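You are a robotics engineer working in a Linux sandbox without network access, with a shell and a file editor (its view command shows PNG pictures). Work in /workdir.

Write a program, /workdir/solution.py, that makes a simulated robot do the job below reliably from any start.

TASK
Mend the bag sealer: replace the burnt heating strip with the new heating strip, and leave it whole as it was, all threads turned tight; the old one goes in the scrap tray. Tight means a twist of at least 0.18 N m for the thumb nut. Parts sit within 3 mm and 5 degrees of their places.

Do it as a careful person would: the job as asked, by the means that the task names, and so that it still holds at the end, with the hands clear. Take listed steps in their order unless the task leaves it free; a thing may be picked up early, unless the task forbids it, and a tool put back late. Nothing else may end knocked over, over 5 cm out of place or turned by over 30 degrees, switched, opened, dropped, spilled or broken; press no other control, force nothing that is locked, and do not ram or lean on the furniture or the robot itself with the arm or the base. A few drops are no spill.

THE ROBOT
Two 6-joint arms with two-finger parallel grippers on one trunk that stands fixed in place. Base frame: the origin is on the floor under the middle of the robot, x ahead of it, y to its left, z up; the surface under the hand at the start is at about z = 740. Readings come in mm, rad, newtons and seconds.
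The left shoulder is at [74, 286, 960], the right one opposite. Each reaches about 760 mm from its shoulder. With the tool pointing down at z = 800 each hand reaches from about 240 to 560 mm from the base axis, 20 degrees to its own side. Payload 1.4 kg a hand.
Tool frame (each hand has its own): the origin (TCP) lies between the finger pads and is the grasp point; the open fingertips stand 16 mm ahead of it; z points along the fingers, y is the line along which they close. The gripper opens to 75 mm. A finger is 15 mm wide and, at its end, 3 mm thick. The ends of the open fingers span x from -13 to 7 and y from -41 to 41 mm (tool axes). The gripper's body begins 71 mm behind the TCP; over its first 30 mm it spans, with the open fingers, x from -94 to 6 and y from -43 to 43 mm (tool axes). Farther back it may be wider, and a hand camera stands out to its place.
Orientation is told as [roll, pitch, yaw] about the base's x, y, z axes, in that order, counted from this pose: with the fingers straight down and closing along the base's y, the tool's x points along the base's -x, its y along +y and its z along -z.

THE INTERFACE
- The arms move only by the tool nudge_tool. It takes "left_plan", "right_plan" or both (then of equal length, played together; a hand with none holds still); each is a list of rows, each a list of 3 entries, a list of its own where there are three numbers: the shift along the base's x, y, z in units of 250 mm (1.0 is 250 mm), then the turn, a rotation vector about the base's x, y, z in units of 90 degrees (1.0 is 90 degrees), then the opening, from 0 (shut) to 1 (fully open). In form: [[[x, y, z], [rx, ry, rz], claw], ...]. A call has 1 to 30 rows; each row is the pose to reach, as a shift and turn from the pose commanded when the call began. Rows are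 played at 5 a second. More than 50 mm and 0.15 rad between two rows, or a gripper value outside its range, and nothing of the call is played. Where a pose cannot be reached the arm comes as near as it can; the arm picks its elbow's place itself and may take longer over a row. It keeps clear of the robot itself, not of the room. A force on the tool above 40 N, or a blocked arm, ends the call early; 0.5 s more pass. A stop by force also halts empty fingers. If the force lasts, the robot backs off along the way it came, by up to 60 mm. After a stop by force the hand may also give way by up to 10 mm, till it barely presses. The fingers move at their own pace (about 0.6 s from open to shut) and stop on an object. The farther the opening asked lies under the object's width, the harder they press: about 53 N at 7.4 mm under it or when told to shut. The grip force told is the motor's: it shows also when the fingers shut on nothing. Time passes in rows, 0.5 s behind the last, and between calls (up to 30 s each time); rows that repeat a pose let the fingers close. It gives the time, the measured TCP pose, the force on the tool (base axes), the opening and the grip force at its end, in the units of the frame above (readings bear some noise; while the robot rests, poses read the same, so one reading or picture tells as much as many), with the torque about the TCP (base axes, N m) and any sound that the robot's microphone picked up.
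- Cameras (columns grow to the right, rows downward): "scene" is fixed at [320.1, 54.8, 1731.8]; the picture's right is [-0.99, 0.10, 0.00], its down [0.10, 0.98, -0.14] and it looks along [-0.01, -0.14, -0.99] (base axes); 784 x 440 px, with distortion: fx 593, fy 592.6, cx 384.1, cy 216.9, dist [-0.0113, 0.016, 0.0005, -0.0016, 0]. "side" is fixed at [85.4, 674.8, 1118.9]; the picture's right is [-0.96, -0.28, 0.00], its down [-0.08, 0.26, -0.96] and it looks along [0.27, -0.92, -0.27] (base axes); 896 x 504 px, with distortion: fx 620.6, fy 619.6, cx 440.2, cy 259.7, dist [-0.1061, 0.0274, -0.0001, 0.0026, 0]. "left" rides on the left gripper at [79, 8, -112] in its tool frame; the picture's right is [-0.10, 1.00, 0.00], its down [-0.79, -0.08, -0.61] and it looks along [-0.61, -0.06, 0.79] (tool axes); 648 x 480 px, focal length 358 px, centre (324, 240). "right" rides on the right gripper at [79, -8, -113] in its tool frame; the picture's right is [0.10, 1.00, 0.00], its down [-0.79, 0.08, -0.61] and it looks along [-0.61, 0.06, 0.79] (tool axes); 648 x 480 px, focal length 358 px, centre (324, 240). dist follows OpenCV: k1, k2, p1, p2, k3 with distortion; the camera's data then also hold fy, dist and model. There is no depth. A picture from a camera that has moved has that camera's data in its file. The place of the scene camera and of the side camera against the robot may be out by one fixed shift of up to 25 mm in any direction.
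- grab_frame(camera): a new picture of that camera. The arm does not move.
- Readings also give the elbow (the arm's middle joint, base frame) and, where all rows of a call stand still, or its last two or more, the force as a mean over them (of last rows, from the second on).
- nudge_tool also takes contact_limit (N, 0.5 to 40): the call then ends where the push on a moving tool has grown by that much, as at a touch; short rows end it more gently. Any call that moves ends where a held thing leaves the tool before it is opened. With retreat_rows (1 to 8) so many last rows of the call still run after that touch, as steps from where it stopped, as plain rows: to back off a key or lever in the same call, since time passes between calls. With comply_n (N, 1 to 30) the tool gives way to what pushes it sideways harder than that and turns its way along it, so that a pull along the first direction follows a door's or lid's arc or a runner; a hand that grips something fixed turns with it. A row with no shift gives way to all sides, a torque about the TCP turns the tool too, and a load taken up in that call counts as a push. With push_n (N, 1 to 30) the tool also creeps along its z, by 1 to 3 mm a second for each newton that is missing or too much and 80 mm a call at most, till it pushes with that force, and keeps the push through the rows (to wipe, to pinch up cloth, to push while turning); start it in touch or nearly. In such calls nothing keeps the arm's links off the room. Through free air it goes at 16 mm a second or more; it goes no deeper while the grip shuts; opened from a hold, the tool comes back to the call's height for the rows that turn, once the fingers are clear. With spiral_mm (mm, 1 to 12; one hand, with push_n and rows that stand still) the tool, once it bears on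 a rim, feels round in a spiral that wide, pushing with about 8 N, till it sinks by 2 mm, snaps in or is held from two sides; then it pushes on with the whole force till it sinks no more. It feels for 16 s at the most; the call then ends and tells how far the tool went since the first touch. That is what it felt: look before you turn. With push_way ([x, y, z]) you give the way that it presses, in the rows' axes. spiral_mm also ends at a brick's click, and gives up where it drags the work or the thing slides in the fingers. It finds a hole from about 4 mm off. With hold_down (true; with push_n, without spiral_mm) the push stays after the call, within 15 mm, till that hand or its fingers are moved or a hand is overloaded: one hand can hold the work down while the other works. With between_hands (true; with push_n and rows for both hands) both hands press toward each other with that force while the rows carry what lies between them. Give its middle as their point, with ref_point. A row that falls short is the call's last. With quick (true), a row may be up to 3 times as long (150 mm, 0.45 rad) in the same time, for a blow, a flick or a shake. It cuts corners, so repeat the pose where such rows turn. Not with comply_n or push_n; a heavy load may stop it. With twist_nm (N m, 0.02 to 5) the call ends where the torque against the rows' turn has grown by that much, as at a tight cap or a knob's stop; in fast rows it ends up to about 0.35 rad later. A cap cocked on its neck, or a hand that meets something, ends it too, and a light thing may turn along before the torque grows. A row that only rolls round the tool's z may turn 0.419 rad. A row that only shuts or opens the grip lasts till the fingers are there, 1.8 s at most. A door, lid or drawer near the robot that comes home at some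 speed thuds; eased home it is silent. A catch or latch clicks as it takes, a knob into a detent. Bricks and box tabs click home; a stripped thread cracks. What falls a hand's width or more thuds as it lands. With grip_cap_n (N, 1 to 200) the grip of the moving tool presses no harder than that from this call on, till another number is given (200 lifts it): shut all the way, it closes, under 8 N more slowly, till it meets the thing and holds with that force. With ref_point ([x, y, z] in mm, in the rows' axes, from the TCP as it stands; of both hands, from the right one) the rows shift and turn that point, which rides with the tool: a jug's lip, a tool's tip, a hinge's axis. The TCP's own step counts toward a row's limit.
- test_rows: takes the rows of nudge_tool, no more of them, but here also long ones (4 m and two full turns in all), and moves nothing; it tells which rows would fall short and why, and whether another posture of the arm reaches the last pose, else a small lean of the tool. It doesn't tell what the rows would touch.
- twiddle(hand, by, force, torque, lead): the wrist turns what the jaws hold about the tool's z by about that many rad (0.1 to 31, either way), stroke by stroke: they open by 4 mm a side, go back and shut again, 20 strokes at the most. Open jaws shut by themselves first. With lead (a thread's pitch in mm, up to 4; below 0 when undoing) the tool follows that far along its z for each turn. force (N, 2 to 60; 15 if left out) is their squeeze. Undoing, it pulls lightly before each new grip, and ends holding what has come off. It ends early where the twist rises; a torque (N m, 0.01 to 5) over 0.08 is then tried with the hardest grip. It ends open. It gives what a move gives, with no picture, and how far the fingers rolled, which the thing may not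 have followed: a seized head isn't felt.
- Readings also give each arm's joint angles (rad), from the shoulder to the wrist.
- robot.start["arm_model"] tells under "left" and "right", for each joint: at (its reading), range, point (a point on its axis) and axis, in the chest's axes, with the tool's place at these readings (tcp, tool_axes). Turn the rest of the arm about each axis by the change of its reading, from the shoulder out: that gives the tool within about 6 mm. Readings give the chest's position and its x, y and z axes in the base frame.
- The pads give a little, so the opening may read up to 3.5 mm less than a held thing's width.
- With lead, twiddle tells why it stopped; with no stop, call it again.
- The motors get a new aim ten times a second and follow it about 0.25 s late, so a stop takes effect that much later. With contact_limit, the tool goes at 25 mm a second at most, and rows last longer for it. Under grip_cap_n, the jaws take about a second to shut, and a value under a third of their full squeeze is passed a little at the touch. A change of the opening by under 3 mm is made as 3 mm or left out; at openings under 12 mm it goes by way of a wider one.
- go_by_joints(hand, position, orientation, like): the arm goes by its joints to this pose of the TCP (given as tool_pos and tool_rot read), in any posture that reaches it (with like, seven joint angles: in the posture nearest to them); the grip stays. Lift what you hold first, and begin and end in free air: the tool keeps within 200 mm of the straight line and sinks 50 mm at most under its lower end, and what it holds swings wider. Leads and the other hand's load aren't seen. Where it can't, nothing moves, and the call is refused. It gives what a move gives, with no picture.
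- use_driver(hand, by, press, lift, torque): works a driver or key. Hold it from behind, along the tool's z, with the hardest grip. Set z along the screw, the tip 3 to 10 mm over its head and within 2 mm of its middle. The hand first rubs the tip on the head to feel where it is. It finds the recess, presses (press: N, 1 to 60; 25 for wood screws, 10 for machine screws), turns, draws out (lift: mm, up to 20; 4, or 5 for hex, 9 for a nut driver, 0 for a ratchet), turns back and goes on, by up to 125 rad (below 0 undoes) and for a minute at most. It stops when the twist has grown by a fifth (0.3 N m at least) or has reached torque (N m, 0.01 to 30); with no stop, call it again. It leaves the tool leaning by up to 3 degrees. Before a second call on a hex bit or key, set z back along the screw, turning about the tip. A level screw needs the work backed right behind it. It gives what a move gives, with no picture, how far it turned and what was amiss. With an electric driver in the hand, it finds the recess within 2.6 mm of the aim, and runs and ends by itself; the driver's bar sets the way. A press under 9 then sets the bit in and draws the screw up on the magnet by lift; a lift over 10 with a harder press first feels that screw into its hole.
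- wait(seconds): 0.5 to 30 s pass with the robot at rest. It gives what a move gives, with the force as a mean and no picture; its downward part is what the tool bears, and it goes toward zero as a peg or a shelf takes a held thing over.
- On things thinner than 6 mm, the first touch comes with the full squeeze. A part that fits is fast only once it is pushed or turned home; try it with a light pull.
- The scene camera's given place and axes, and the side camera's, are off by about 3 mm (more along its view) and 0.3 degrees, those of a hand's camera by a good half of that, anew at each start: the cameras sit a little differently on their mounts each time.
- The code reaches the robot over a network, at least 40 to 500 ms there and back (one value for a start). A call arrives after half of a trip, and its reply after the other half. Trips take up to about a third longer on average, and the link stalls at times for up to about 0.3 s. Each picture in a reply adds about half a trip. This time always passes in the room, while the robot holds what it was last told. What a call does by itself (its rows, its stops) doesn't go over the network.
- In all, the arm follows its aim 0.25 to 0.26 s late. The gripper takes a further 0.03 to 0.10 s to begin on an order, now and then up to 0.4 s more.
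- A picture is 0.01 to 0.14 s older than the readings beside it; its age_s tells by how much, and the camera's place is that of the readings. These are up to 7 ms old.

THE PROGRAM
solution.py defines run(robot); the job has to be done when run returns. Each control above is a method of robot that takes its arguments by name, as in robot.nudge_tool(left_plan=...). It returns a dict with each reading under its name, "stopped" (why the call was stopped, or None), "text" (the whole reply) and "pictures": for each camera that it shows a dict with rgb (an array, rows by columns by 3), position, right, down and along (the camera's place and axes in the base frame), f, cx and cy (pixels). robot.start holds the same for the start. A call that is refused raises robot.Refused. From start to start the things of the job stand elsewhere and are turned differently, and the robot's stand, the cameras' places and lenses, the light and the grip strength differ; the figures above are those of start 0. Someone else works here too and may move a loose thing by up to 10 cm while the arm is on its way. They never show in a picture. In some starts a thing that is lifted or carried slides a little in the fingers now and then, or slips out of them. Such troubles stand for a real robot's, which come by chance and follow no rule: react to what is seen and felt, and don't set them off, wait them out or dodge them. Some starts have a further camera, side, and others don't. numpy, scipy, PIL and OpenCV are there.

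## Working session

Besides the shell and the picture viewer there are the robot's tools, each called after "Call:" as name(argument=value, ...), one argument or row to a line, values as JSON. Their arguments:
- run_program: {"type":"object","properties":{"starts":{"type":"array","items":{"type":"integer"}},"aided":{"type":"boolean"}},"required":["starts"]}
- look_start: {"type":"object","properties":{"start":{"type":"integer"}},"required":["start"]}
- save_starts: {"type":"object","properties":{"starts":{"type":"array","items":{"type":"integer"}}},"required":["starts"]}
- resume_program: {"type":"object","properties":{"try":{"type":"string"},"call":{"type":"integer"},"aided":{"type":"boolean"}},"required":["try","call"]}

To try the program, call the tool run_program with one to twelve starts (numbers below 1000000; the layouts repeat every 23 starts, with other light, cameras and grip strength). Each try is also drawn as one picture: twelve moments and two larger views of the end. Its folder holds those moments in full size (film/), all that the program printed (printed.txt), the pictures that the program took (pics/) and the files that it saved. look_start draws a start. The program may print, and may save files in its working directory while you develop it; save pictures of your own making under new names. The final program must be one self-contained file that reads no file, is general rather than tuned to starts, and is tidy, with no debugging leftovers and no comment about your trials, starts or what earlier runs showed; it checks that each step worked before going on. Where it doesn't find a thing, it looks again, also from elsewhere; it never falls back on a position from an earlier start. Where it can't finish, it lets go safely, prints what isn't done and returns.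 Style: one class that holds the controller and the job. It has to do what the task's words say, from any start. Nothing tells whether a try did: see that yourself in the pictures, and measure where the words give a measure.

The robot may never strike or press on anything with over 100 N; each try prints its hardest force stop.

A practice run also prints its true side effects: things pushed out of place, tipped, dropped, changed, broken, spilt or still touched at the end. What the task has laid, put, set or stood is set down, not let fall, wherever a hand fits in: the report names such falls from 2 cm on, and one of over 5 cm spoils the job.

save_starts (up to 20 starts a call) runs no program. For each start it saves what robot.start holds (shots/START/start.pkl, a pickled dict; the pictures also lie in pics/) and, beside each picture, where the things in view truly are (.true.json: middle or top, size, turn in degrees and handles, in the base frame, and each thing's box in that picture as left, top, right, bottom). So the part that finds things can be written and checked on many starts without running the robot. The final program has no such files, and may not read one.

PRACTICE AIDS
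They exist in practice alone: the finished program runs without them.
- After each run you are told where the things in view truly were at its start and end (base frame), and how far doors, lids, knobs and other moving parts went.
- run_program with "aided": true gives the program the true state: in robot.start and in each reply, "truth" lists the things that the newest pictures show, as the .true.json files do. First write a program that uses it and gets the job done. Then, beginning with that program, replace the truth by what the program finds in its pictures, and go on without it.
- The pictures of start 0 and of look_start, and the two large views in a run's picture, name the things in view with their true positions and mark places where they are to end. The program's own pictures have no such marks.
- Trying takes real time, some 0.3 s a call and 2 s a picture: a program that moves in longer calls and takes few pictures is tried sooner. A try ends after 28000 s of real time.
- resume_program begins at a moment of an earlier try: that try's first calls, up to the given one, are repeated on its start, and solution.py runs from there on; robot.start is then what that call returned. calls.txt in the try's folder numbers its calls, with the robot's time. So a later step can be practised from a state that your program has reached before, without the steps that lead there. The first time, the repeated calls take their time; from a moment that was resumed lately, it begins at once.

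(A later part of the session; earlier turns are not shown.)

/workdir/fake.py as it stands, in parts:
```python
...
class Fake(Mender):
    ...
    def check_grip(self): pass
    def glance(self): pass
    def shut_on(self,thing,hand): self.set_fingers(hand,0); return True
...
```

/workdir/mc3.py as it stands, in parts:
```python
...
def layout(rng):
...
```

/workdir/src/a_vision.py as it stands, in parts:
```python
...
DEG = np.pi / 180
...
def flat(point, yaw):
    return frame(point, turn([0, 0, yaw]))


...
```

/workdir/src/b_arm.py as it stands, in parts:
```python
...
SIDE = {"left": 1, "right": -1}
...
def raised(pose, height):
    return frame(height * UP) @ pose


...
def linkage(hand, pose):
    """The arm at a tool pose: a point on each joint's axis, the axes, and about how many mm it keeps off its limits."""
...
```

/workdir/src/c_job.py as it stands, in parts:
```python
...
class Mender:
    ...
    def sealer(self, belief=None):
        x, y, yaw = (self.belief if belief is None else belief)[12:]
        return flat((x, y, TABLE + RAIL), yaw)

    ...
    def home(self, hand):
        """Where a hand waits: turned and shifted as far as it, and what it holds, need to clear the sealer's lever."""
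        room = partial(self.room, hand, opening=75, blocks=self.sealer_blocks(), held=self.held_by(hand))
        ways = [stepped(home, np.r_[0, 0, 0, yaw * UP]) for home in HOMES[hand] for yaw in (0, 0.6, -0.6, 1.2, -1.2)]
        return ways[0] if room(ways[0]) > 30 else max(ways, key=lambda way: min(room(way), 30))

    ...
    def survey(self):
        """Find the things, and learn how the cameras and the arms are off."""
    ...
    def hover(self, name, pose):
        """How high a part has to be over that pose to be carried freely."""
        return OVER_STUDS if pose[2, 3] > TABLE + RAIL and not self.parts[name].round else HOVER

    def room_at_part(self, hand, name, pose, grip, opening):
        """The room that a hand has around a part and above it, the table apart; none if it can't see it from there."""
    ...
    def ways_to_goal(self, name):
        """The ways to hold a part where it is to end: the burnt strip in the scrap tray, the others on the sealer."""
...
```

Call:
run_program(
  starts=[196,197,198,199,200,201,202,203,204,206,211,213],
)

```text
start 196: the program ran to its end; ended at 957 s after 347 calls; force stops 0; side effects: none; picture: runs/069_start196/film.png
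truly, at the start (base frame, mm): bag sealer middle [423.0, -94.0, 803.0], turned -104.0 degrees; new heating strip middle [257.0, -114.0, 748.0], turned -92.0 degrees; strip cover middle [434.0, -68.0, 823.0], turned -104.0 degrees; thumb nut middle [460.0, 37.0, 836.0], turned -104.0 degrees; thumb nut middle [408.0, -173.0, 836.0], turned -104.0 degrees; burnt heating strip middle [434.0, -68.0, 821.0], turned -104.0 degrees; scrap tray top [339.0, 177.0, 744.0], turned 179.0 degrees; sealer arm middle [362.0, -362.0, 958.0], turned to 140.0 degrees (shut 0.0, open 140.0); scrap tray middle [339.0, 177.0, 748.0], turned 179.0 degrees; spares tray middle [246.0, -123.0, 748.0], turned -83.0 degrees; bag sealer leaflet middle [678.0, -103.0, 873.0], turned -77.0 degrees
truly, at the end (base frame, mm): bag sealer middle [423.0, -95.0, 803.0], turned -104.0 degrees; new heating strip middle [435.0, -68.0, 821.0], turned -104.0 degrees; strip cover middle [435.0, -68.0, 823.0], turned -104.0 degrees; thumb nut middle [460.0, 36.0, 836.0], turned -163.0 degrees; thumb nut middle [408.0, -173.0, 836.0], turned -79.0 degrees; burnt heating strip middle [326.0, 151.0, 748.0], turned 179.0 degrees; scrap tray top [339.0, 177.0, 744.0], turned 179.0 degrees; sealer arm middle [362.0, -362.0, 958.0], turned to 140.0 degrees (shut 0.0, open 140.0); spares tray middle [246.0, -123.0, 748.0], turned -83.0 degrees; scrap tray middle [339.0, 177.0, 748.0], turned 179.0 degrees
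truly, parts that move: sealer arm turns from 0 (shut) to 140 (open) degrees: 140 at the start, 140 to 140 on the way, 140 at the end
The sealer is mended.
cpu 38

start 197: the program ran to its end; ended at 897 s after 395 calls; force stops 0; side effects: none; picture: runs/069_start197/film.png
truly, at the start (base frame, mm): bag sealer middle [473.0, -109.0, 803.0], turned -80.0 degrees; new heating strip middle [254.0, -210.0, 748.0], turned -85.0 degrees; strip cover middle [472.0, -81.0, 823.0], turned -80.0 degrees; thumb nut middle [454.0, 26.0, 836.0], turned -80.0 degrees; thumb nut middle [490.0, -187.0, 836.0], turned -80.0 degrees; burnt heating strip middle [472.0, -81.0, 821.0], turned -80.0 degrees; scrap tray top [385.0, 193.0, 744.0], turned -175.0 degrees; sealer arm middle [523.0, -379.0, 958.0], turned to 140.0 degrees (shut 0.0, open 140.0); spares tray middle [249.0, -211.0, 748.0], turned -85.0 degrees; scrap tray middle [385.0, 193.0, 748.0], turned -175.0 degrees; bag sealer leaflet middle [676.0, -152.0, 873.0], turned -87.0 degrees
truly, at the end (base frame, mm): bag sealer middle [473.0, -109.0, 803.0], turned -80.0 degrees; new heating strip middle [472.0, -80.0, 821.0], turned -80.0 degrees; strip cover middle [472.0, -80.0, 823.0], turned -80.0 degrees; thumb nut middle [454.0, 26.0, 836.0], turned -148.0 degrees; thumb nut middle [490.0, -187.0, 836.0], turned -122.0 degrees; burnt heating strip middle [388.0, 191.0, 748.0], turned 4.0 degrees; scrap tray top [385.0, 193.0, 744.0], turned -175.0 degrees; spares tray middle [249.0, -211.0, 748.0], turned -85.0 degrees; sealer arm middle [523.0, -379.0, 958.0], turned to 140.0 degrees (shut 0.0, open 140.0); scrap tray middle [385.0, 193.0, 748.0], turned -175.0 degrees
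truly, parts that move: sealer arm turns from 0 (shut) to 140 (open) degrees: 140 at the start, 140 to 140 on the way, 140 at the end
The sealer is mended.
cpu 40

start 198: the program ran to its end; ended at 1038 s after 433 calls; force stops 0; side effects: none; picture: runs/069_start198/film.png
truly, at the start (base frame, mm): bag sealer middle [502.0, -123.0, 803.0], turned -110.0 degrees; new heating strip middle [325.0, -65.0, 748.0], turned -87.0 degrees; strip cover middle [516.0, -98.0, 823.0], turned -110.0 degrees; thumb nut middle [553.0, 3.0, 836.0], turned -110.0 degrees; thumb nut middle [478.0, -199.0, 836.0], turned -110.0 degrees; scrap tray top [406.0, 271.0, 744.0], turned 169.0 degrees; sealer arm middle [411.0, -382.0, 958.0], turned to 140.0 degrees (shut 0.0, open 140.0); spares tray middle [320.0, -65.0, 748.0], turned -87.0 degrees; scrap tray middle [406.0, 271.0, 748.0], turned 169.0 degrees
truly, at the end (base frame, mm): bag sealer middle [501.0, -123.0, 803.0], turned -110.0 degrees; new heating strip middle [515.0, -98.0, 821.0], turned -110.0 degrees; strip cover middle [516.0, -98.0, 823.0], turned -110.0 degrees; thumb nut middle [552.0, 3.0, 836.0], turned -109.0 degrees; thumb nut middle [478.0, -199.0, 836.0], turned -94.0 degrees; burnt heating strip middle [412.0, 273.0, 748.0], turned 168.0 degrees; scrap tray top [406.0, 271.0, 744.0], turned 169.0 degrees; sealer arm middle [411.0, -382.0, 958.0], turned to 140.0 degrees (shut 0.0, open 140.0); scrap tray middle [406.0, 271.0, 748.0], turned 169.0 degrees; spares tray middle [320.0, -65.0, 748.0], turned -87.0 degrees
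truly, parts that move: sealer arm turns from 0 (shut) to 140 (open) degrees: 140 at the start, 140 to 140 on the way, 140 at the end
The sealer is mended.
cpu 41

start 199: the program ran to its end; ended at 888 s after 417 calls; force stops 0; side effects: none; picture: runs/069_start199/film.png
truly, at the start (base frame, mm): bag sealer middle [415.0, -167.0, 803.0], turned -99.0 degrees; new heating strip middle [257.0, -173.0, 748.0], turned -89.0 degrees; strip cover middle [423.0, -140.0, 823.0], turned -99.0 degrees; thumb nut middle [440.0, -33.0, 836.0], turned -99.0 degrees; thumb nut middle [406.0, -246.0, 836.0], turned -99.0 degrees; scrap tray top [341.0, 165.0, 744.0], turned -161.0 degrees; sealer arm middle [376.0, -438.0, 958.0], turned to 140.0 degrees (shut 0.0, open 140.0); spares tray middle [252.0, -173.0, 748.0], turned -89.0 degrees; scrap tray middle [341.0, 165.0, 748.0], turned -161.0 degrees; bag sealer leaflet middle [676.0, -120.0, 873.0], turned -87.0 degrees
truly, at the end (base frame, mm): bag sealer middle [414.0, -167.0, 803.0], turned -99.0 degrees; new heating strip middle [423.0, -139.0, 821.0], turned -99.0 degrees; strip cover middle [424.0, -139.0, 823.0], turned -99.0 degrees; thumb nut middle [439.0, -33.0, 836.0], turned -130.0 degrees; thumb nut middle [406.0, -246.0, 836.0], turned -145.0 degrees; burnt heating strip middle [350.0, 170.0, 748.0], turned -160.0 degrees; scrap tray top [341.0, 165.0, 744.0], turned -161.0 degrees; sealer arm middle [377.0, -438.0, 958.0], turned to 140.0 degrees (shut 0.0, open 140.0); spares tray middle [252.0, -173.0, 748.0], turned -89.0 degrees; scrap tray middle [341.0, 165.0, 748.0], turned -161.0 degrees
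truly, parts that move: sealer arm turns from 0 (shut) to 140 (open) degrees: 140 at the start, 140 to 140 on the way, 140 at the end
Setback: the front nut isn't where it was.
The sealer is mended.
cpu 44

start 200: the program ran to its end; ended at 759 s after 333 calls; force stops 0; side effects: none; picture: runs/069_start200/film.png
truly, at the start (base frame, mm): bag sealer middle [443.0, -125.0, 803.0], turned -69.0 degrees; new heating strip middle [261.0, -131.0, 748.0], turned -85.0 degrees; strip cover middle [437.0, -98.0, 823.0], turned -69.0 degrees; thumb nut middle [399.0, 3.0, 836.0], turned -69.0 degrees; thumb nut middle [475.0, -199.0, 836.0], turned -69.0 degrees; burnt heating strip middle [437.0, -98.0, 821.0], turned -69.0 degrees; scrap tray top [338.0, 145.0, 744.0], turned -172.0 degrees; spares tray middle [256.0, -131.0, 748.0], turned -85.0 degrees; scrap tray middle [338.0, 145.0, 748.0], turned -172.0 degrees; sealer arm middle [545.0, -380.0, 958.0], turned to 140.0 degrees (shut 0.0, open 140.0); bag sealer leaflet middle [679.0, -92.0, 873.0], turned -95.0 degrees
truly, at the end (base frame, mm): bag sealer middle [443.0, -125.0, 803.0], turned -69.0 degrees; new heating strip middle [436.0, -97.0, 821.0], turned -69.0 degrees; strip cover middle [437.0, -97.0, 823.0], turned -69.0 degrees; thumb nut middle [398.0, 3.0, 836.0], turned -141.0 degrees; thumb nut middle [475.0, -199.0, 836.0], turned -122.0 degrees; burnt heating strip middle [333.0, 142.0, 748.0], turned -171.0 degrees; scrap tray top [338.0, 145.0, 744.0], turned -172.0 degrees; sealer arm middle [544.0, -380.0, 958.0], turned to 140.0 degrees (shut 0.0, open 140.0); spares tray middle [256.0, -131.0, 748.0], turned -85.0 degrees; scrap tray middle [338.0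, 145.0, 748.0], turned -172.0 degrees
truly, parts that move: sealer arm turns from 0 (shut) to 140 (open) degrees: 140 at the start, 140 to 140 on the way, 140 at the end
The sealer is mended.
cpu 35

start 201: the program ran to its end; ended at 849 s after 366 calls; force stops 0; side effects: none; picture: runs/069_start201/film.png
truly, at the start (base frame, mm): bag sealer middle [445.0, -23.0, 803.0], turned -84.0 degrees; new heating strip middle [267.0, -30.0, 748.0], turned 94.0 degrees; strip cover middle [445.0, 6.0, 823.0], turned -84.0 degrees; thumb nut middle [433.0, 113.0, 836.0], turned -84.0 degrees; thumb nut middle [457.0, -102.0, 836.0], turned -84.0 degrees; burnt heating strip middle [445.0, 6.0, 821.0], turned -84.0 degrees; scrap tray top [461.0, 255.0, 744.0], turned 172.0 degrees; spares tray middle [298.0, 2.0, 748.0], turned -90.0 degrees; sealer arm middle [479.0, -295.0, 958.0], turned to 140.0 degrees (shut 0.0, open 140.0); scrap tray middle [461.0, 255.0, 748.0], turned 172.0 degrees
truly, at the end (base frame, mm): bag sealer middle [444.0, -23.0, 803.0], turned -83.0 degrees; new heating strip middle [445.0, 6.0, 821.0], turned 96.0 degrees; strip cover middle [445.0, 6.0, 823.0], turned -83.0 degrees; thumb nut middle [433.0, 113.0, 836.0], turned -138.0 degrees; thumb nut middle [457.0, -102.0, 836.0], turned -134.0 degrees; burnt heating strip middle [471.0, 254.0, 748.0], turned -9.0 degrees; scrap tray top [461.0, 255.0, 744.0], turned 172.0 degrees; sealer arm middle [479.0, -295.0, 958.0], turned to 140.0 degrees (shut 0.0, open 140.0); scrap tray middle [461.0, 255.0, 748.0], turned 172.0 degrees; spares tray middle [298.0, 2.0, 748.0], turned -90.0 degrees
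truly, parts that move: sealer arm turns from 0 (shut) to 140 (open) degrees: 140 at the start, 140 to 140 on the way, 140 at the end
The sealer is mended.
cpu 34

start 202: the program ran to its end; ended at 1037 s after 417 calls; force stops 0; side effects: none; picture: runs/069_start202/film.png
truly, at the start (base frame, mm): bag sealer middle [451.0, -224.0, 803.0], turned -82.0 degrees; new heating strip middle [240.0, -113.0, 748.0], turned -82.0 degrees; strip cover middle [451.0, -196.0, 823.0], turned -82.0 degrees; thumb nut middle [436.0, -89.0, 836.0], turned -82.0 degrees; thumb nut middle [467.0, -303.0, 836.0], turned -82.0 degrees; burnt heating strip middle [451.0, -196.0, 821.0], turned -82.0 degrees; scrap tray top [336.0, 150.0, 744.0], turned -177.0 degrees; spares tray middle [235.0, -114.0, 748.0], turned -82.0 degrees; sealer arm middle [494.0, -495.0, 958.0], turned to 140.0 degrees (shut 0.0, open 140.0); scrap tray middle [336.0, 150.0, 748.0], turned -177.0 degrees; bag sealer leaflet middle [677.0, -110.0, 873.0], turned -96.0 degrees
truly, at the end (base frame, mm): bag sealer middle [452.0, -224.0, 803.0], turned -82.0 degrees; new heating strip middle [453.0, -195.0, 821.0], turned -82.0 degrees; strip cover middle [453.0, -195.0, 823.0], turned -82.0 degrees; thumb nut middle [437.0, -88.0, 836.0], turned -129.0 degrees; thumb nut middle [467.0, -302.0, 836.0], turned -130.0 degrees; burnt heating strip middle [347.0, 159.0, 748.0], turned -176.0 degrees; scrap tray top [336.0, 150.0, 744.0], turned -177.0 degrees; sealer arm middle [494.0, -495.0, 958.0], turned to 140.0 degrees (shut 0.0, open 140.0); spares tray middle [235.0, -114.0, 748.0], turned -82.0 degrees; scrap tray middle [336.0, 150.0, 748.0], turned -177.0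 degrees
truly, parts that move: sealer arm turns from 0 (shut) to 140 (open) degrees: 140 at the start, 140 to 140 on the way, 140 at the end
The sealer is mended.
cpu 42

start 203: the program ran to its end; ended at 879 s after 354 calls; force stops 0; side effects: none; picture: runs/069_start203/film.png
truly, at the start (base frame, mm): bag sealer middle [460.0, -228.0, 803.0], turned -100.0 degrees; new heating strip middle [221.0, -240.0, 748.0], turned -91.0 degrees; strip cover middle [469.0, -201.0, 823.0], turned -100.0 degrees; thumb nut middle [487.0, -95.0, 836.0], turned -100.0 degrees; thumb nut middle [451.0, -308.0, 836.0], turned -100.0 degrees; scrap tray top [361.0, 126.0, 744.0], turned -174.0 degrees; sealer arm middle [418.0, -499.0, 958.0], turned to 140.0 degrees (shut 0.0, open 140.0); spares tray middle [246.0, -206.0, 748.0], turned -101.0 degrees; scrap tray middle [361.0, 126.0, 748.0], turned -174.0 degrees; bag sealer leaflet middle [677.0, -176.0, 873.0], turned -92.0 degrees
truly, at the end (base frame, mm): bag sealer middle [460.0, -228.0, 803.0], turned -100.0 degrees; new heating strip middle [468.0, -200.0, 821.0], turned -99.0 degrees; strip cover middle [469.0, -200.0, 823.0], turned -100.0 degrees; thumb nut middle [486.0, -94.0, 836.0], turned -171.0 degrees; thumb nut middle [450.0, -307.0, 836.0], turned -155.0 degrees; burnt heating strip middle [371.0, 131.0, 748.0], turned -173.0 degrees; scrap tray top [361.0, 126.0, 744.0], turned -174.0 degrees; sealer arm middle [418.0, -499.0, 958.0], turned to 140.0 degrees (shut 0.0, open 140.0); spares tray middle [246.0, -206.0, 748.0], turned -101.0 degrees; scrap tray middle [361.0, 126.0, 748.0], turned -174.0 degrees
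truly, parts that move: sealer arm turns from 0 (shut) to 140 (open) degrees: 140 at the start, 140 to 140 on the way, 140 at the end
The sealer is mended.
cpu 32

start 204: the program ran to its end; ended at 887 s after 408 calls; force stops 0; side effects: none; picture: runs/069_start204/film.png
truly, at the start (base frame, mm): bag sealer middle [531.0, -188.0, 803.0], turned -92.0 degrees; new heating strip middle [345.0, -244.0, 748.0], turned 82.0 degrees; strip cover middle [536.0, -160.0, 823.0], turned -92.0 degrees; thumb nut middle [540.0, -52.0, 836.0], turned -92.0 degrees; thumb nut middle [532.0, -268.0, 836.0], turned -92.0 degrees; scrap tray top [433.0, 180.0, 744.0], turned 162.0 degrees; spares tray middle [350.0, -227.0, 748.0], turned -102.0 degrees; sealer arm middle [525.0, -462.0, 958.0], turned to 140.0 degrees (shut 0.0, open 140.0); scrap tray middle [433.0, 180.0, 748.0], turned 162.0 degrees
truly, at the end (base frame, mm): bag sealer middle [530.0, -188.0, 803.0], turned -92.0 degrees; new heating strip middle [536.0, -159.0, 821.0], turned 88.0 degrees; strip cover middle [536.0, -159.0, 823.0], turned -92.0 degrees; thumb nut middle [539.0, -52.0, 836.0], turned -79.0 degrees; thumb nut middle [532.0, -268.0, 836.0], turned -133.0 degrees; burnt heating strip middle [438.0, 188.0, 748.0], turned 163.0 degrees; scrap tray top [433.0, 180.0, 744.0], turned 162.0 degrees; spares tray middle [350.0, -227.0, 748.0], turned -102.0 degrees; sealer arm middle [526.0, -462.0, 958.0], turned to 140.0 degrees (shut 0.0, open 140.0); scrap tray middle [433.0, 180.0, 748.0], turned 162.0 degrees
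truly, parts that move: sealer arm turns from 0 (shut) to 140 (open) degrees: 140 at the start, 140 to 140 on the way, 140 at the end
The sealer is mended.
cpu 38

start 206: the program ran to its end; ended at 903 s after 414 calls; force stops 0; side effects: none; picture: runs/069_start206/film.png
truly, at the start (base frame, mm): bag sealer middle [478.0, -62.0, 803.0], turned -90.0 degrees; new heating strip middle [248.0, -108.0, 748.0], turned -100.0 degrees; strip cover middle [482.0, -34.0, 823.0], turned -90.0 degrees; thumb nut middle [483.0, 74.0, 836.0], turned -90.0 degrees; thumb nut middle [482.0, -142.0, 836.0], turned -90.0 degrees; burnt heating strip middle [482.0, -34.0, 821.0], turned -90.0 degrees; scrap tray top [338.0, 276.0, 744.0], turned -171.0 degrees; sealer arm middle [481.0, -336.0, 958.0], turned to 140.0 degrees (shut 0.0, open 140.0); scrap tray middle [338.0, 276.0, 748.0], turned -171.0 degrees; spares tray middle [243.0, -107.0, 748.0], turned -100.0 degrees; bag sealer leaflet middle [674.0, 7.0, 873.0], turned -93.0 degrees
truly, at the end (base frame, mm): bag sealer middle [478.0, -62.0, 803.0], turned -90.0 degrees; new heating strip middle [483.0, -33.0, 821.0], turned -90.0 degrees; strip cover middle [483.0, -34.0, 823.0], turned -90.0 degrees; thumb nut middle [483.0, 74.0, 836.0], turned -155.0 degrees; thumb nut middle [482.0, -142.0, 836.0], turned -143.0 degrees; burnt heating strip middle [347.0, 273.0, 748.0], turned 8.0 degrees; scrap tray top [338.0, 277.0, 744.0], turned -171.0 degrees; sealer arm middle [481.0, -336.0, 958.0], turned to 140.0 degrees (shut 0.0, open 140.0); scrap tray middle [338.0, 277.0, 748.0], turned -171.0 degrees; spares tray middle [243.0, -107.0, 748.0], turned -100.0 degrees
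truly, parts that move: sealer arm turns from 0 (shut) to 140 (open) degrees: 140 at the start, 140 to 140 on the way, 140 at the end
The sealer is mended.
cpu 39

start 211: the program ran to its end; ended at 845 s after 371 calls; force stops 0; side effects: none; picture: runs/069_start211/film.png
truly, at the start (base frame, mm): bag sealer middle [442.0, -47.0, 803.0], turned -97.0 degrees; new heating strip middle [243.0, -80.0, 748.0], turned 88.0 degrees; strip cover middle [450.0, -20.0, 823.0], turned -97.0 degrees; thumb nut middle [463.0, 87.0, 836.0], turned -97.0 degrees; thumb nut middle [436.0, -127.0, 836.0], turned -97.0 degrees; scrap tray top [344.0, 268.0, 744.0], turned 178.0 degrees; sealer arm middle [410.0, -319.0, 958.0], turned to 140.0 degrees (shut 0.0, open 140.0); spares tray middle [248.0, -53.0, 748.0], turned -90.0 degrees; scrap tray middle [344.0, 268.0, 748.0], turned 178.0 degrees; bag sealer leaflet middle [675.0, 57.0, 873.0], turned -85.0 degrees
truly, at the end (base frame, mm): bag sealer middle [442.0, -47.0, 803.0], turned -97.0 degrees; new heating strip middle [449.0, -19.0, 821.0], turned 83.0 degrees; strip cover middle [451.0, -19.0, 823.0], turned -97.0 degrees; thumb nut middle [464.0, 87.0, 836.0], turned -156.0 degrees; thumb nut middle [436.0, -127.0, 836.0], turned -170.0 degrees; burnt heating strip middle [357.0, 262.0, 748.0], turned -3.0 degrees; scrap tray top [344.0, 269.0, 744.0], turned 178.0 degrees; sealer arm middle [410.0, -319.0, 958.0], turned to 140.0 degrees (shut 0.0, open 140.0); scrap tray middle [344.0, 269.0, 748.0], turned 178.0 degrees; spares tray middle [248.0, -53.0, 748.0], turned -90.0 degrees
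truly, parts that move: sealer arm turns from 0 (shut) to 140 (open) degrees: 140 at the start, 140 to 140 on the way, 140 at the end
The sealer is mended.
cpu 38

start 213: the program ran to its end; ended at 971 s after 383 calls; force stops 0; side effects: none; picture: runs/069_start213/film.png
truly, at the start (base frame, mm): bag sealer middle [460.0, -120.0, 803.0], turned -104.0 degrees; new heating strip middle [254.0, -145.0, 748.0], turned 95.0 degrees; strip cover middle [471.0, -94.0, 823.0], turned -104.0 degrees; thumb nut middle [497.0, 11.0, 836.0], turned -104.0 degrees; thumb nut middle [445.0, -199.0, 836.0], turned -104.0 degrees; burnt heating strip middle [471.0, -94.0, 821.0], turned -104.0 degrees; scrap tray top [438.0, 143.0, 744.0], turned -180.0 degrees; sealer arm middle [397.0, -387.0, 958.0], turned to 140.0 degrees (shut 0.0, open 140.0); spares tray middle [281.0, -122.0, 748.0], turned -84.0 degrees; scrap tray middle [438.0, 143.0, 748.0], turned -180.0 degrees; bag sealer leaflet middle [722.0, -174.0, 873.0], turned -100.0 degrees
truly, at the end (base frame, mm): bag sealer middle [460.0, -120.0, 803.0], turned -104.0 degrees; new heating strip middle [471.0, -94.0, 821.0], turned 76.0 degrees; strip cover middle [472.0, -93.0, 823.0], turned -104.0 degrees; thumb nut middle [497.0, 11.0, 836.0], turned -158.0 degrees; thumb nut middle [445.0, -199.0, 836.0], turned 179.0 degrees; burnt heating strip middle [445.0, 145.0, 748.0], turned 1.0 degrees; scrap tray top [438.0, 143.0, 744.0], turned -180.0 degrees; sealer arm middle [398.0, -387.0, 958.0], turned to 140.0 degrees (shut 0.0, open 140.0); spares tray middle [281.0, -122.0, 748.0], turned -84.0 degrees; scrap tray middle [438.0, 143.0, 748.0], turned -180.0 degrees
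truly, parts that move: sealer arm turns from 0 (shut) to 140 (open) degrees: 140 at the start, 140 to 140 on the way, 140 at the end
The sealer is mended.
cpu 49
```

```bash
cd /workdir && python3 - <<'EOF'
import cv2, numpy as np
ims=[]
for s in range(23):
    im=cv2.imread(f'shots/{s}/pics/000_scene.png'); h,w=im.shape[:2]; k=min(400/w,260/h); im=cv2.resize(im,None,fx=k,fy=k,interpolation=cv2.INTER_AREA)
    c=np.zeros((260,400,3),np.uint8); c[:im.shape[0],:im.shape[1]]=im; cv2.putText(c,str(s),(4,20),0,.7,(0,255,255),2); ims.append(c)
ims.append(ims[0]*0)
cv2.imwrite('/tmp/sheet.png',np.vstack([np.hstack(ims[i:i+4]) for i in range(0,24,4)]))
EOF
sed -n '/^def materials/,/^def [a-z_]*(.*$/p' src/a_vision.py | head -5; grep -n "^def \|^[A-Z_]* =" src/a_vision.py
```

```text
16:DEG = np.pi / 180
17:UP = np.array([0.0, 0.0, 1.0])
20:TABLE = 740.0
21:RAIL = 77.0                  # the sealer's rail over the table
28:ANY = (0, 0, 0, 0)           # an edge that may show as any change of colour
33:def turn(vector):
37:def turn_of(matrix):
41:def frame(point=(0, 0, 0), axes=None):
49:def flat(point, yaw):
53:def inv(pose):
57:def at(pose, points):
61:def twist(pose):
65:def yaw_of(pose):
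69:def level(pose, about):
74:def wrap(angle):
78:def ramp(value, low, high):
82:def box(xs, ys, zs):
86:def drum(x, radius, zs):
93:def make_view(picture):
110:def project(view, points):
123:def rays_of(view):
129:def sample(image, pixels, outside=0, how=cv2.INTER_LINEAR):
134:def covered(mask, pixels, outside=True):
138:def shade(view, hulls, margin=2):
147:def finger_hulls(width):
155:def colours(rgb):
177:def top_view(view, height, middle, half, cell):
185:def distinct(tried, about, apart):
195:def search(view, pattern, height, middle, half, yaws):
216:def patch(a, b, x0=0):
220:def disc(radius):
224:def border(inner, outer):
228:def slab(colour, a, b, rim, cell):
235:PATTERNS = dict(
251:def line(start, end, colour, step=3.0, radius=0.0):
259:def outline(a, b, z, colour):
266:def ring(x, z, radius, colour, count=24):
271:def silhouette(edges, eye, depth):
278:def nut_model(eye):
283:def new_strip_model(eye):
288:def old_strip_model(eye):
293:def cover_model(eye):
297:def contour_model(corners, colour):
307:def sealer_model(bar, nuts, untouched):
332:def finger_model(width):
343:def lay_out(view, model, pose):
361:def contrast(drop, weights):
366:def balance(found, shown, ends):
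371:def hunt(view, model, guess, span, swing, about):
390:def find_edges(view, edges, reach):
403:def fit(view, model, guess, spread, about, start, reaches=(6, 4, 3, 2, 2)):
429:def locate(view, model, guess, spread, about=(0, 0, 0), span=0, swing=0):
```

View /tmp/sheet.png

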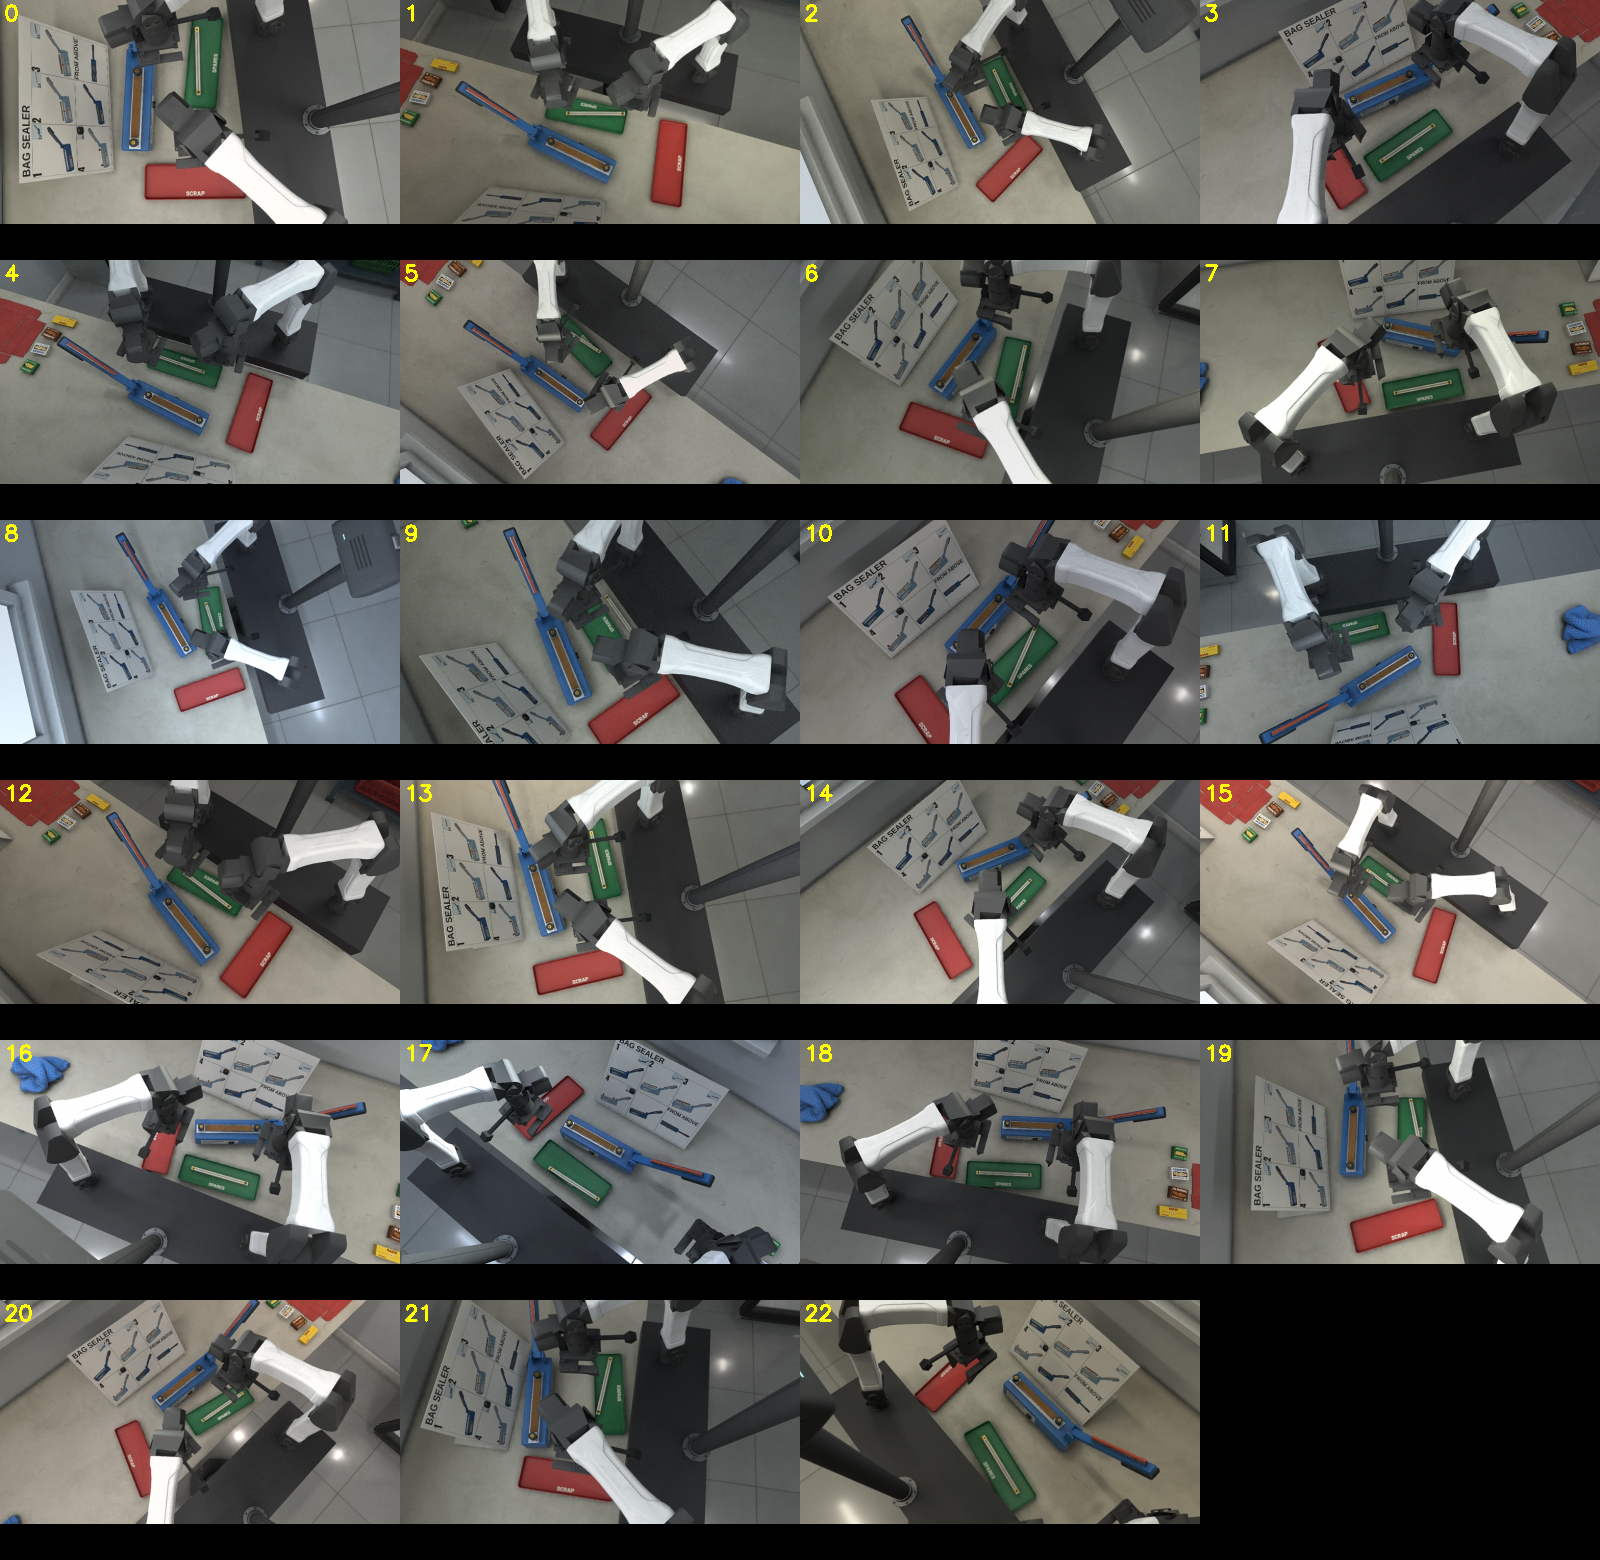

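```bash
cd /workdir && export OMP_NUM_THREADS=1 OPENBLAS_NUM_THREADS=1; (python3 mc3.py 45 180 > /tmp/a3.txt 2>&1 & python3 mc3.py 1045 180 > /tmp/b3.txt 2>&1; wait); cat /tmp/a3.txt /tmp/b3.txt | awk '{print $2}' | sort | uniq -c; grep -hv " OK " /tmp/a3.txt /tmp/b3.txt | cut -c1-500; grep -h LIMIT /tmp/a3.txt /tmp/b3.txt | cut -c1-400 | head; cat /tmp/a3.txt /tmp/b3.txt | grep -o "apart[-0-9]*" | cut -c6- | sort -n | head -8 | tr '\n' ' ';  cat /tmp/a3.txt /tmp/b3.txt | grep -o "home([^)]*)" | sort | uniq -c; cat /tmp/a3.txt /tmp/b3.txt | grep -o "leaf[-0-9]*" | cut -c5- | sort -n | head -5 | tr '\n' ' '
```

```text
      2 
      2 "/workdir/mc3.py",
     20 "sol",
      2 'NoneType'
      2 (most
     42 OK
      2 contextlib.redirect_stdout(out):
Traceback (most recent call last):
  File "/workdir/mc3.py", line 38, in <module>
    with contextlib.redirect_stdout(out): m.run()
                                          ~~~~~^^
  File "sol", line 1869, in run
  File "sol", line 1787, in lay_ready
  File "sol", line 1466, in park
  File "sol", line 1310, in way_to_move
  File "sol", line 1285, in way_to_park
  File "sol", line 1277, in spots_for
  File "sol", line 1236, in free_spots
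  File "sol", line 1218, in bare_table
  File "sol", line 181, in top_view
  File "sol", line 111, in project
AttributeError: 'NoneType' object has no attribute 'pose'
Traceback (most recent call last):
  File "/workdir/mc3.py", line 38, in <module>
    with contextlib.redirect_stdout(out): m.run()
                                          ~~~~~^^
  File "sol", line 1869, in run
  File "sol", line 1787, in lay_ready
  File "sol", line 1466, in park
  File "sol", line 1310, in way_to_move
  File "sol", line 1285, in way_to_park
  File "sol", line 1277, in spots_for
  File "sol", line 1236, in free_spots
  File "sol", line 1218, in bare_table
  File "sol", line 181, in top_view
  File "sol", line 111, in project
AttributeError: 'NoneType' object has no attribute 'pose'
114 125 129 132 135 143 146 148       2 home(-279,34)
     40 home(-340,0)
40 53 81 85 85 
```

```bash
cd /workdir && sed -i 's/^    def glance(self): pass$/    def glance(self): pass\n    def other_views(self,moving): return []/' fake.py && cat > mc3all.sh <<'EOF'
export OMP_NUM_THREADS=1 OPENBLAS_NUM_THREADS=1
python3 mc3.py $1 $2 > /tmp/a3.txt 2>&1 & python3 mc3.py $(($1+1000)) $2 > /tmp/b3.txt 2>&1; wait
cat /tmp/a3.txt /tmp/b3.txt > /tmp/c3.txt
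awk '{print $2}' /tmp/c3.txt | sort | uniq -c; grep -v " OK " /tmp/c3.txt | cut -c1-420; grep LIMIT /tmp/c3.txt | cut -c1-400 | head; grep -o "apart[-0-9]*" /tmp/c3.txt| cut -c6- | sort -n | head -8 | tr '\n' ' '; grep -o "home([^)]*)" /tmp/c3.txt | sort | uniq -c; grep -o "leaf[-0-9]*" /tmp/c3.txt| cut -c5- | sort -n | head -5 | tr '\n' ' '
EOF
bash mc3all.sh 45 180
```

```text
Still running in the background as job /tmp/bash_jobs.1000/d99b6aa15e3b (pid 9245).
```

```bash
cd /workdir; wc -l /tmp/a3.txt /tmp/b3.txt; cat /tmp/a3.txt /tmp/b3.txt | grep -v " OK " | cut -c1-520
```

```text
   75 /tmp/a3.txt
   61 /tmp/b3.txt
  136 total
67 FAIL str(541,-133,-83) spa(384,-126,-82) scr(423,129,187) new(391,-147,-63) new:r0 ->(390,-125) new:r0 ->(390,-125) new:r10 ->(390,-125) new:r10 ->(390,-125) new:r10 ->(390,-125) new:r10 ->(390,-125) new:r20 ->(390,-125) new:r20 ->(390,-125) t212 cpu27 leaf999 apart346 home(-340,0) Setback: no hand can bring the new strip to its place. | Setback: no hand can bring the new strip to its place. | Setback: no hand can bring the new strip to its place. | Setback: no hand can bring the new strip to its place. | Setbac
82 FAIL str(479,-36,-108) spa(276,-89,-85) scr(386,221,180) new(284,-74,-78) bag(704,-98,-83) ->(315,115) ->(270,-215) t274 cpu341 leaf79 apart273 home(-340,69) Setback: no place to put the strip cover down. | Setback: no place to put the strip cover down. | Setback: no place to put the strip cover down. | Setback: no place to put the strip cover down. | Setback: no place to put the strip cover down. | Setback: no place to put the strip cover down. | Setbac
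1065 FAIL str(545,-167,-73) spa(331,-200,-102) scr(384,176,170) new(334,-179,-90) new:r0 ->(330,-200) new:r0 ->(330,-200) new:r10 ->(330,-200) new:r10 ->(330,-200) new:r10 ->(330,-200) new:r10 ->(330,-200) new:r20 ->(330,-200) new:r20 ->(330,-200) t198 cpu28 leaf999 apart487 home(-340,0) Setback: no hand can bring the new strip to its place. | Setback: no hand can bring the new strip to its place. | Setback: no hand can bring the new strip to its place. | Setback: no hand can bring the new strip to its place. | Set
1098 FAIL str(445,-146,-112) spa(238,-129,-103) scr(351,195,161) new(207,-143,-97) bag(681,-217,-102) new:r10 ->(240,-125) ->(345,70) ->(300,115) t293 cpu551 leaf131 apart180 home(-340,0) Setback: no place to put the strip cover down. | Setback: no place to put the strip cover down. | Setback: no place to put the strip cover down. | Setback: no place to put the strip cover down. | Setback: no place to put the strip cover down. | Setback: no place to put the strip cover down. | Setbac
```

```bash
cd /workdir && kill -- -$(cat /tmp/bash_jobs.1000/d99b6aa15e3b/pid); cat > t41.py <<'EOF'
import sys
from mc3 import *
for seed in map(int,sys.argv[1:]):
    rng=np.random.default_rng(seed); m=Fake(seed%23); m.T=layout(rng); m.survey()
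    print('==',seed,m.belief[12:14].round(),round(m.belief[14]/DEG))
    for name in ('cover',):
        ends=m.ways_to_goal(name)
        print(name,'ends',[(e.hand,[g is e.grip for g in m.parts[name].grips].index(True),round(m.room_at_part(e.hand,name,e.pose,e.grip,m.parts[name].opening),1)) for e in ends])
        for hand in SIDE:
          for gi,g in list(enumerate(m.parts[name].grips))[:5]:
            for k in (0,1):
                p=m.sealer()@m.parts[name].seat@flat((0,0,0),np.pi*k)
                r=m.room_at_part(hand,name,p,g,m.parts[name].opening)
                if r>-25: print('   ',hand,gi,k,round(r,1),'ease',round(linkage(hand,p@g)[2]),round(linkage(hand,raised(p@g,m.hover(name,p)))[2]),'stretch',[round(503-np.linalg.norm(linkage(hand,q)[0][3]-linkage(hand,q)[0][1])) for q in (p@g,raised(p@g,42))])
EOF
python3 t41.py 67 1065 82 1098
```

```text
== 67 [ 541. -133.] 97
cover ends []
    left 4 1 -21.6 ease -22 -32 stretch [-22, -32]
    right 0 0 -6.6 ease 5 -7 stretch [5, -7]
    right 0 1 -6.2 ease -6 -36 stretch [-6, -17]
    right 1 0 -3.2 ease 9 -3 stretch [9, -3]
    right 2 0 -1.1 ease -1 -24 stretch [-1, -12]
    right 2 1 -4.9 ease 6 -5 stretch [6, -5]
== 1065 [ 545. -167.] 107
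cover ends []
    left 4 1 -23.7 ease -24 -34 stretch [-24, -34]
    right 0 0 -6.5 ease 5 -6 stretch [5, -6]
    right 0 1 -4.7 ease 7 -5 stretch [7, -5]
    right 1 0 -1.9 ease -2 -44 stretch [-2, -14]
    right 1 1 -16.0 ease 3 -16 stretch [3, -9]
    right 2 0 -1.2 ease 9 -1 stretch [9, -1]
    right 2 1 -2.3 ease 8 -2 stretch [8, -2]
    right 3 0 -19.2 ease -19 -53 stretch [-11, -23]
    right 3 1 -3.5 ease -3 -49 stretch [-3, -15]
== 82 [479. -36.] 72
cover ends [('right', 0, np.float64(6.0))]
    left 0 1 -19.1 ease -19 -35 stretch [-19, -30]
    left 1 1 -8.1 ease -8 -29 stretch [-8, -20]
    left 2 0 -19.7 ease -20 -30 stretch [-20, -30]
    left 3 1 -11.0 ease 1 -11 stretch [1, -11]
    left 4 1 -3.8 ease 8 -4 stretch [8, -4]
    right 0 0 6.0 ease 34 21 stretch [34, 21]
    right 1 0 0.9 ease 64 51 stretch [64, 51]
== 1098 [ 445. -146.] 68
cover ends [('right', 0, np.float64(6.0)), ('right', 2, np.float64(5.9))]
    left 4 1 -21.0 ease -21 -32 stretch [-21, -32]
    right 0 0 6.0 ease 109 81 stretch [109, 95]
    right 1 0 0.9 ease 134 109 stretch [134, 118]
    right 2 0 5.9 ease 79 51 stretch [84, 71]
```

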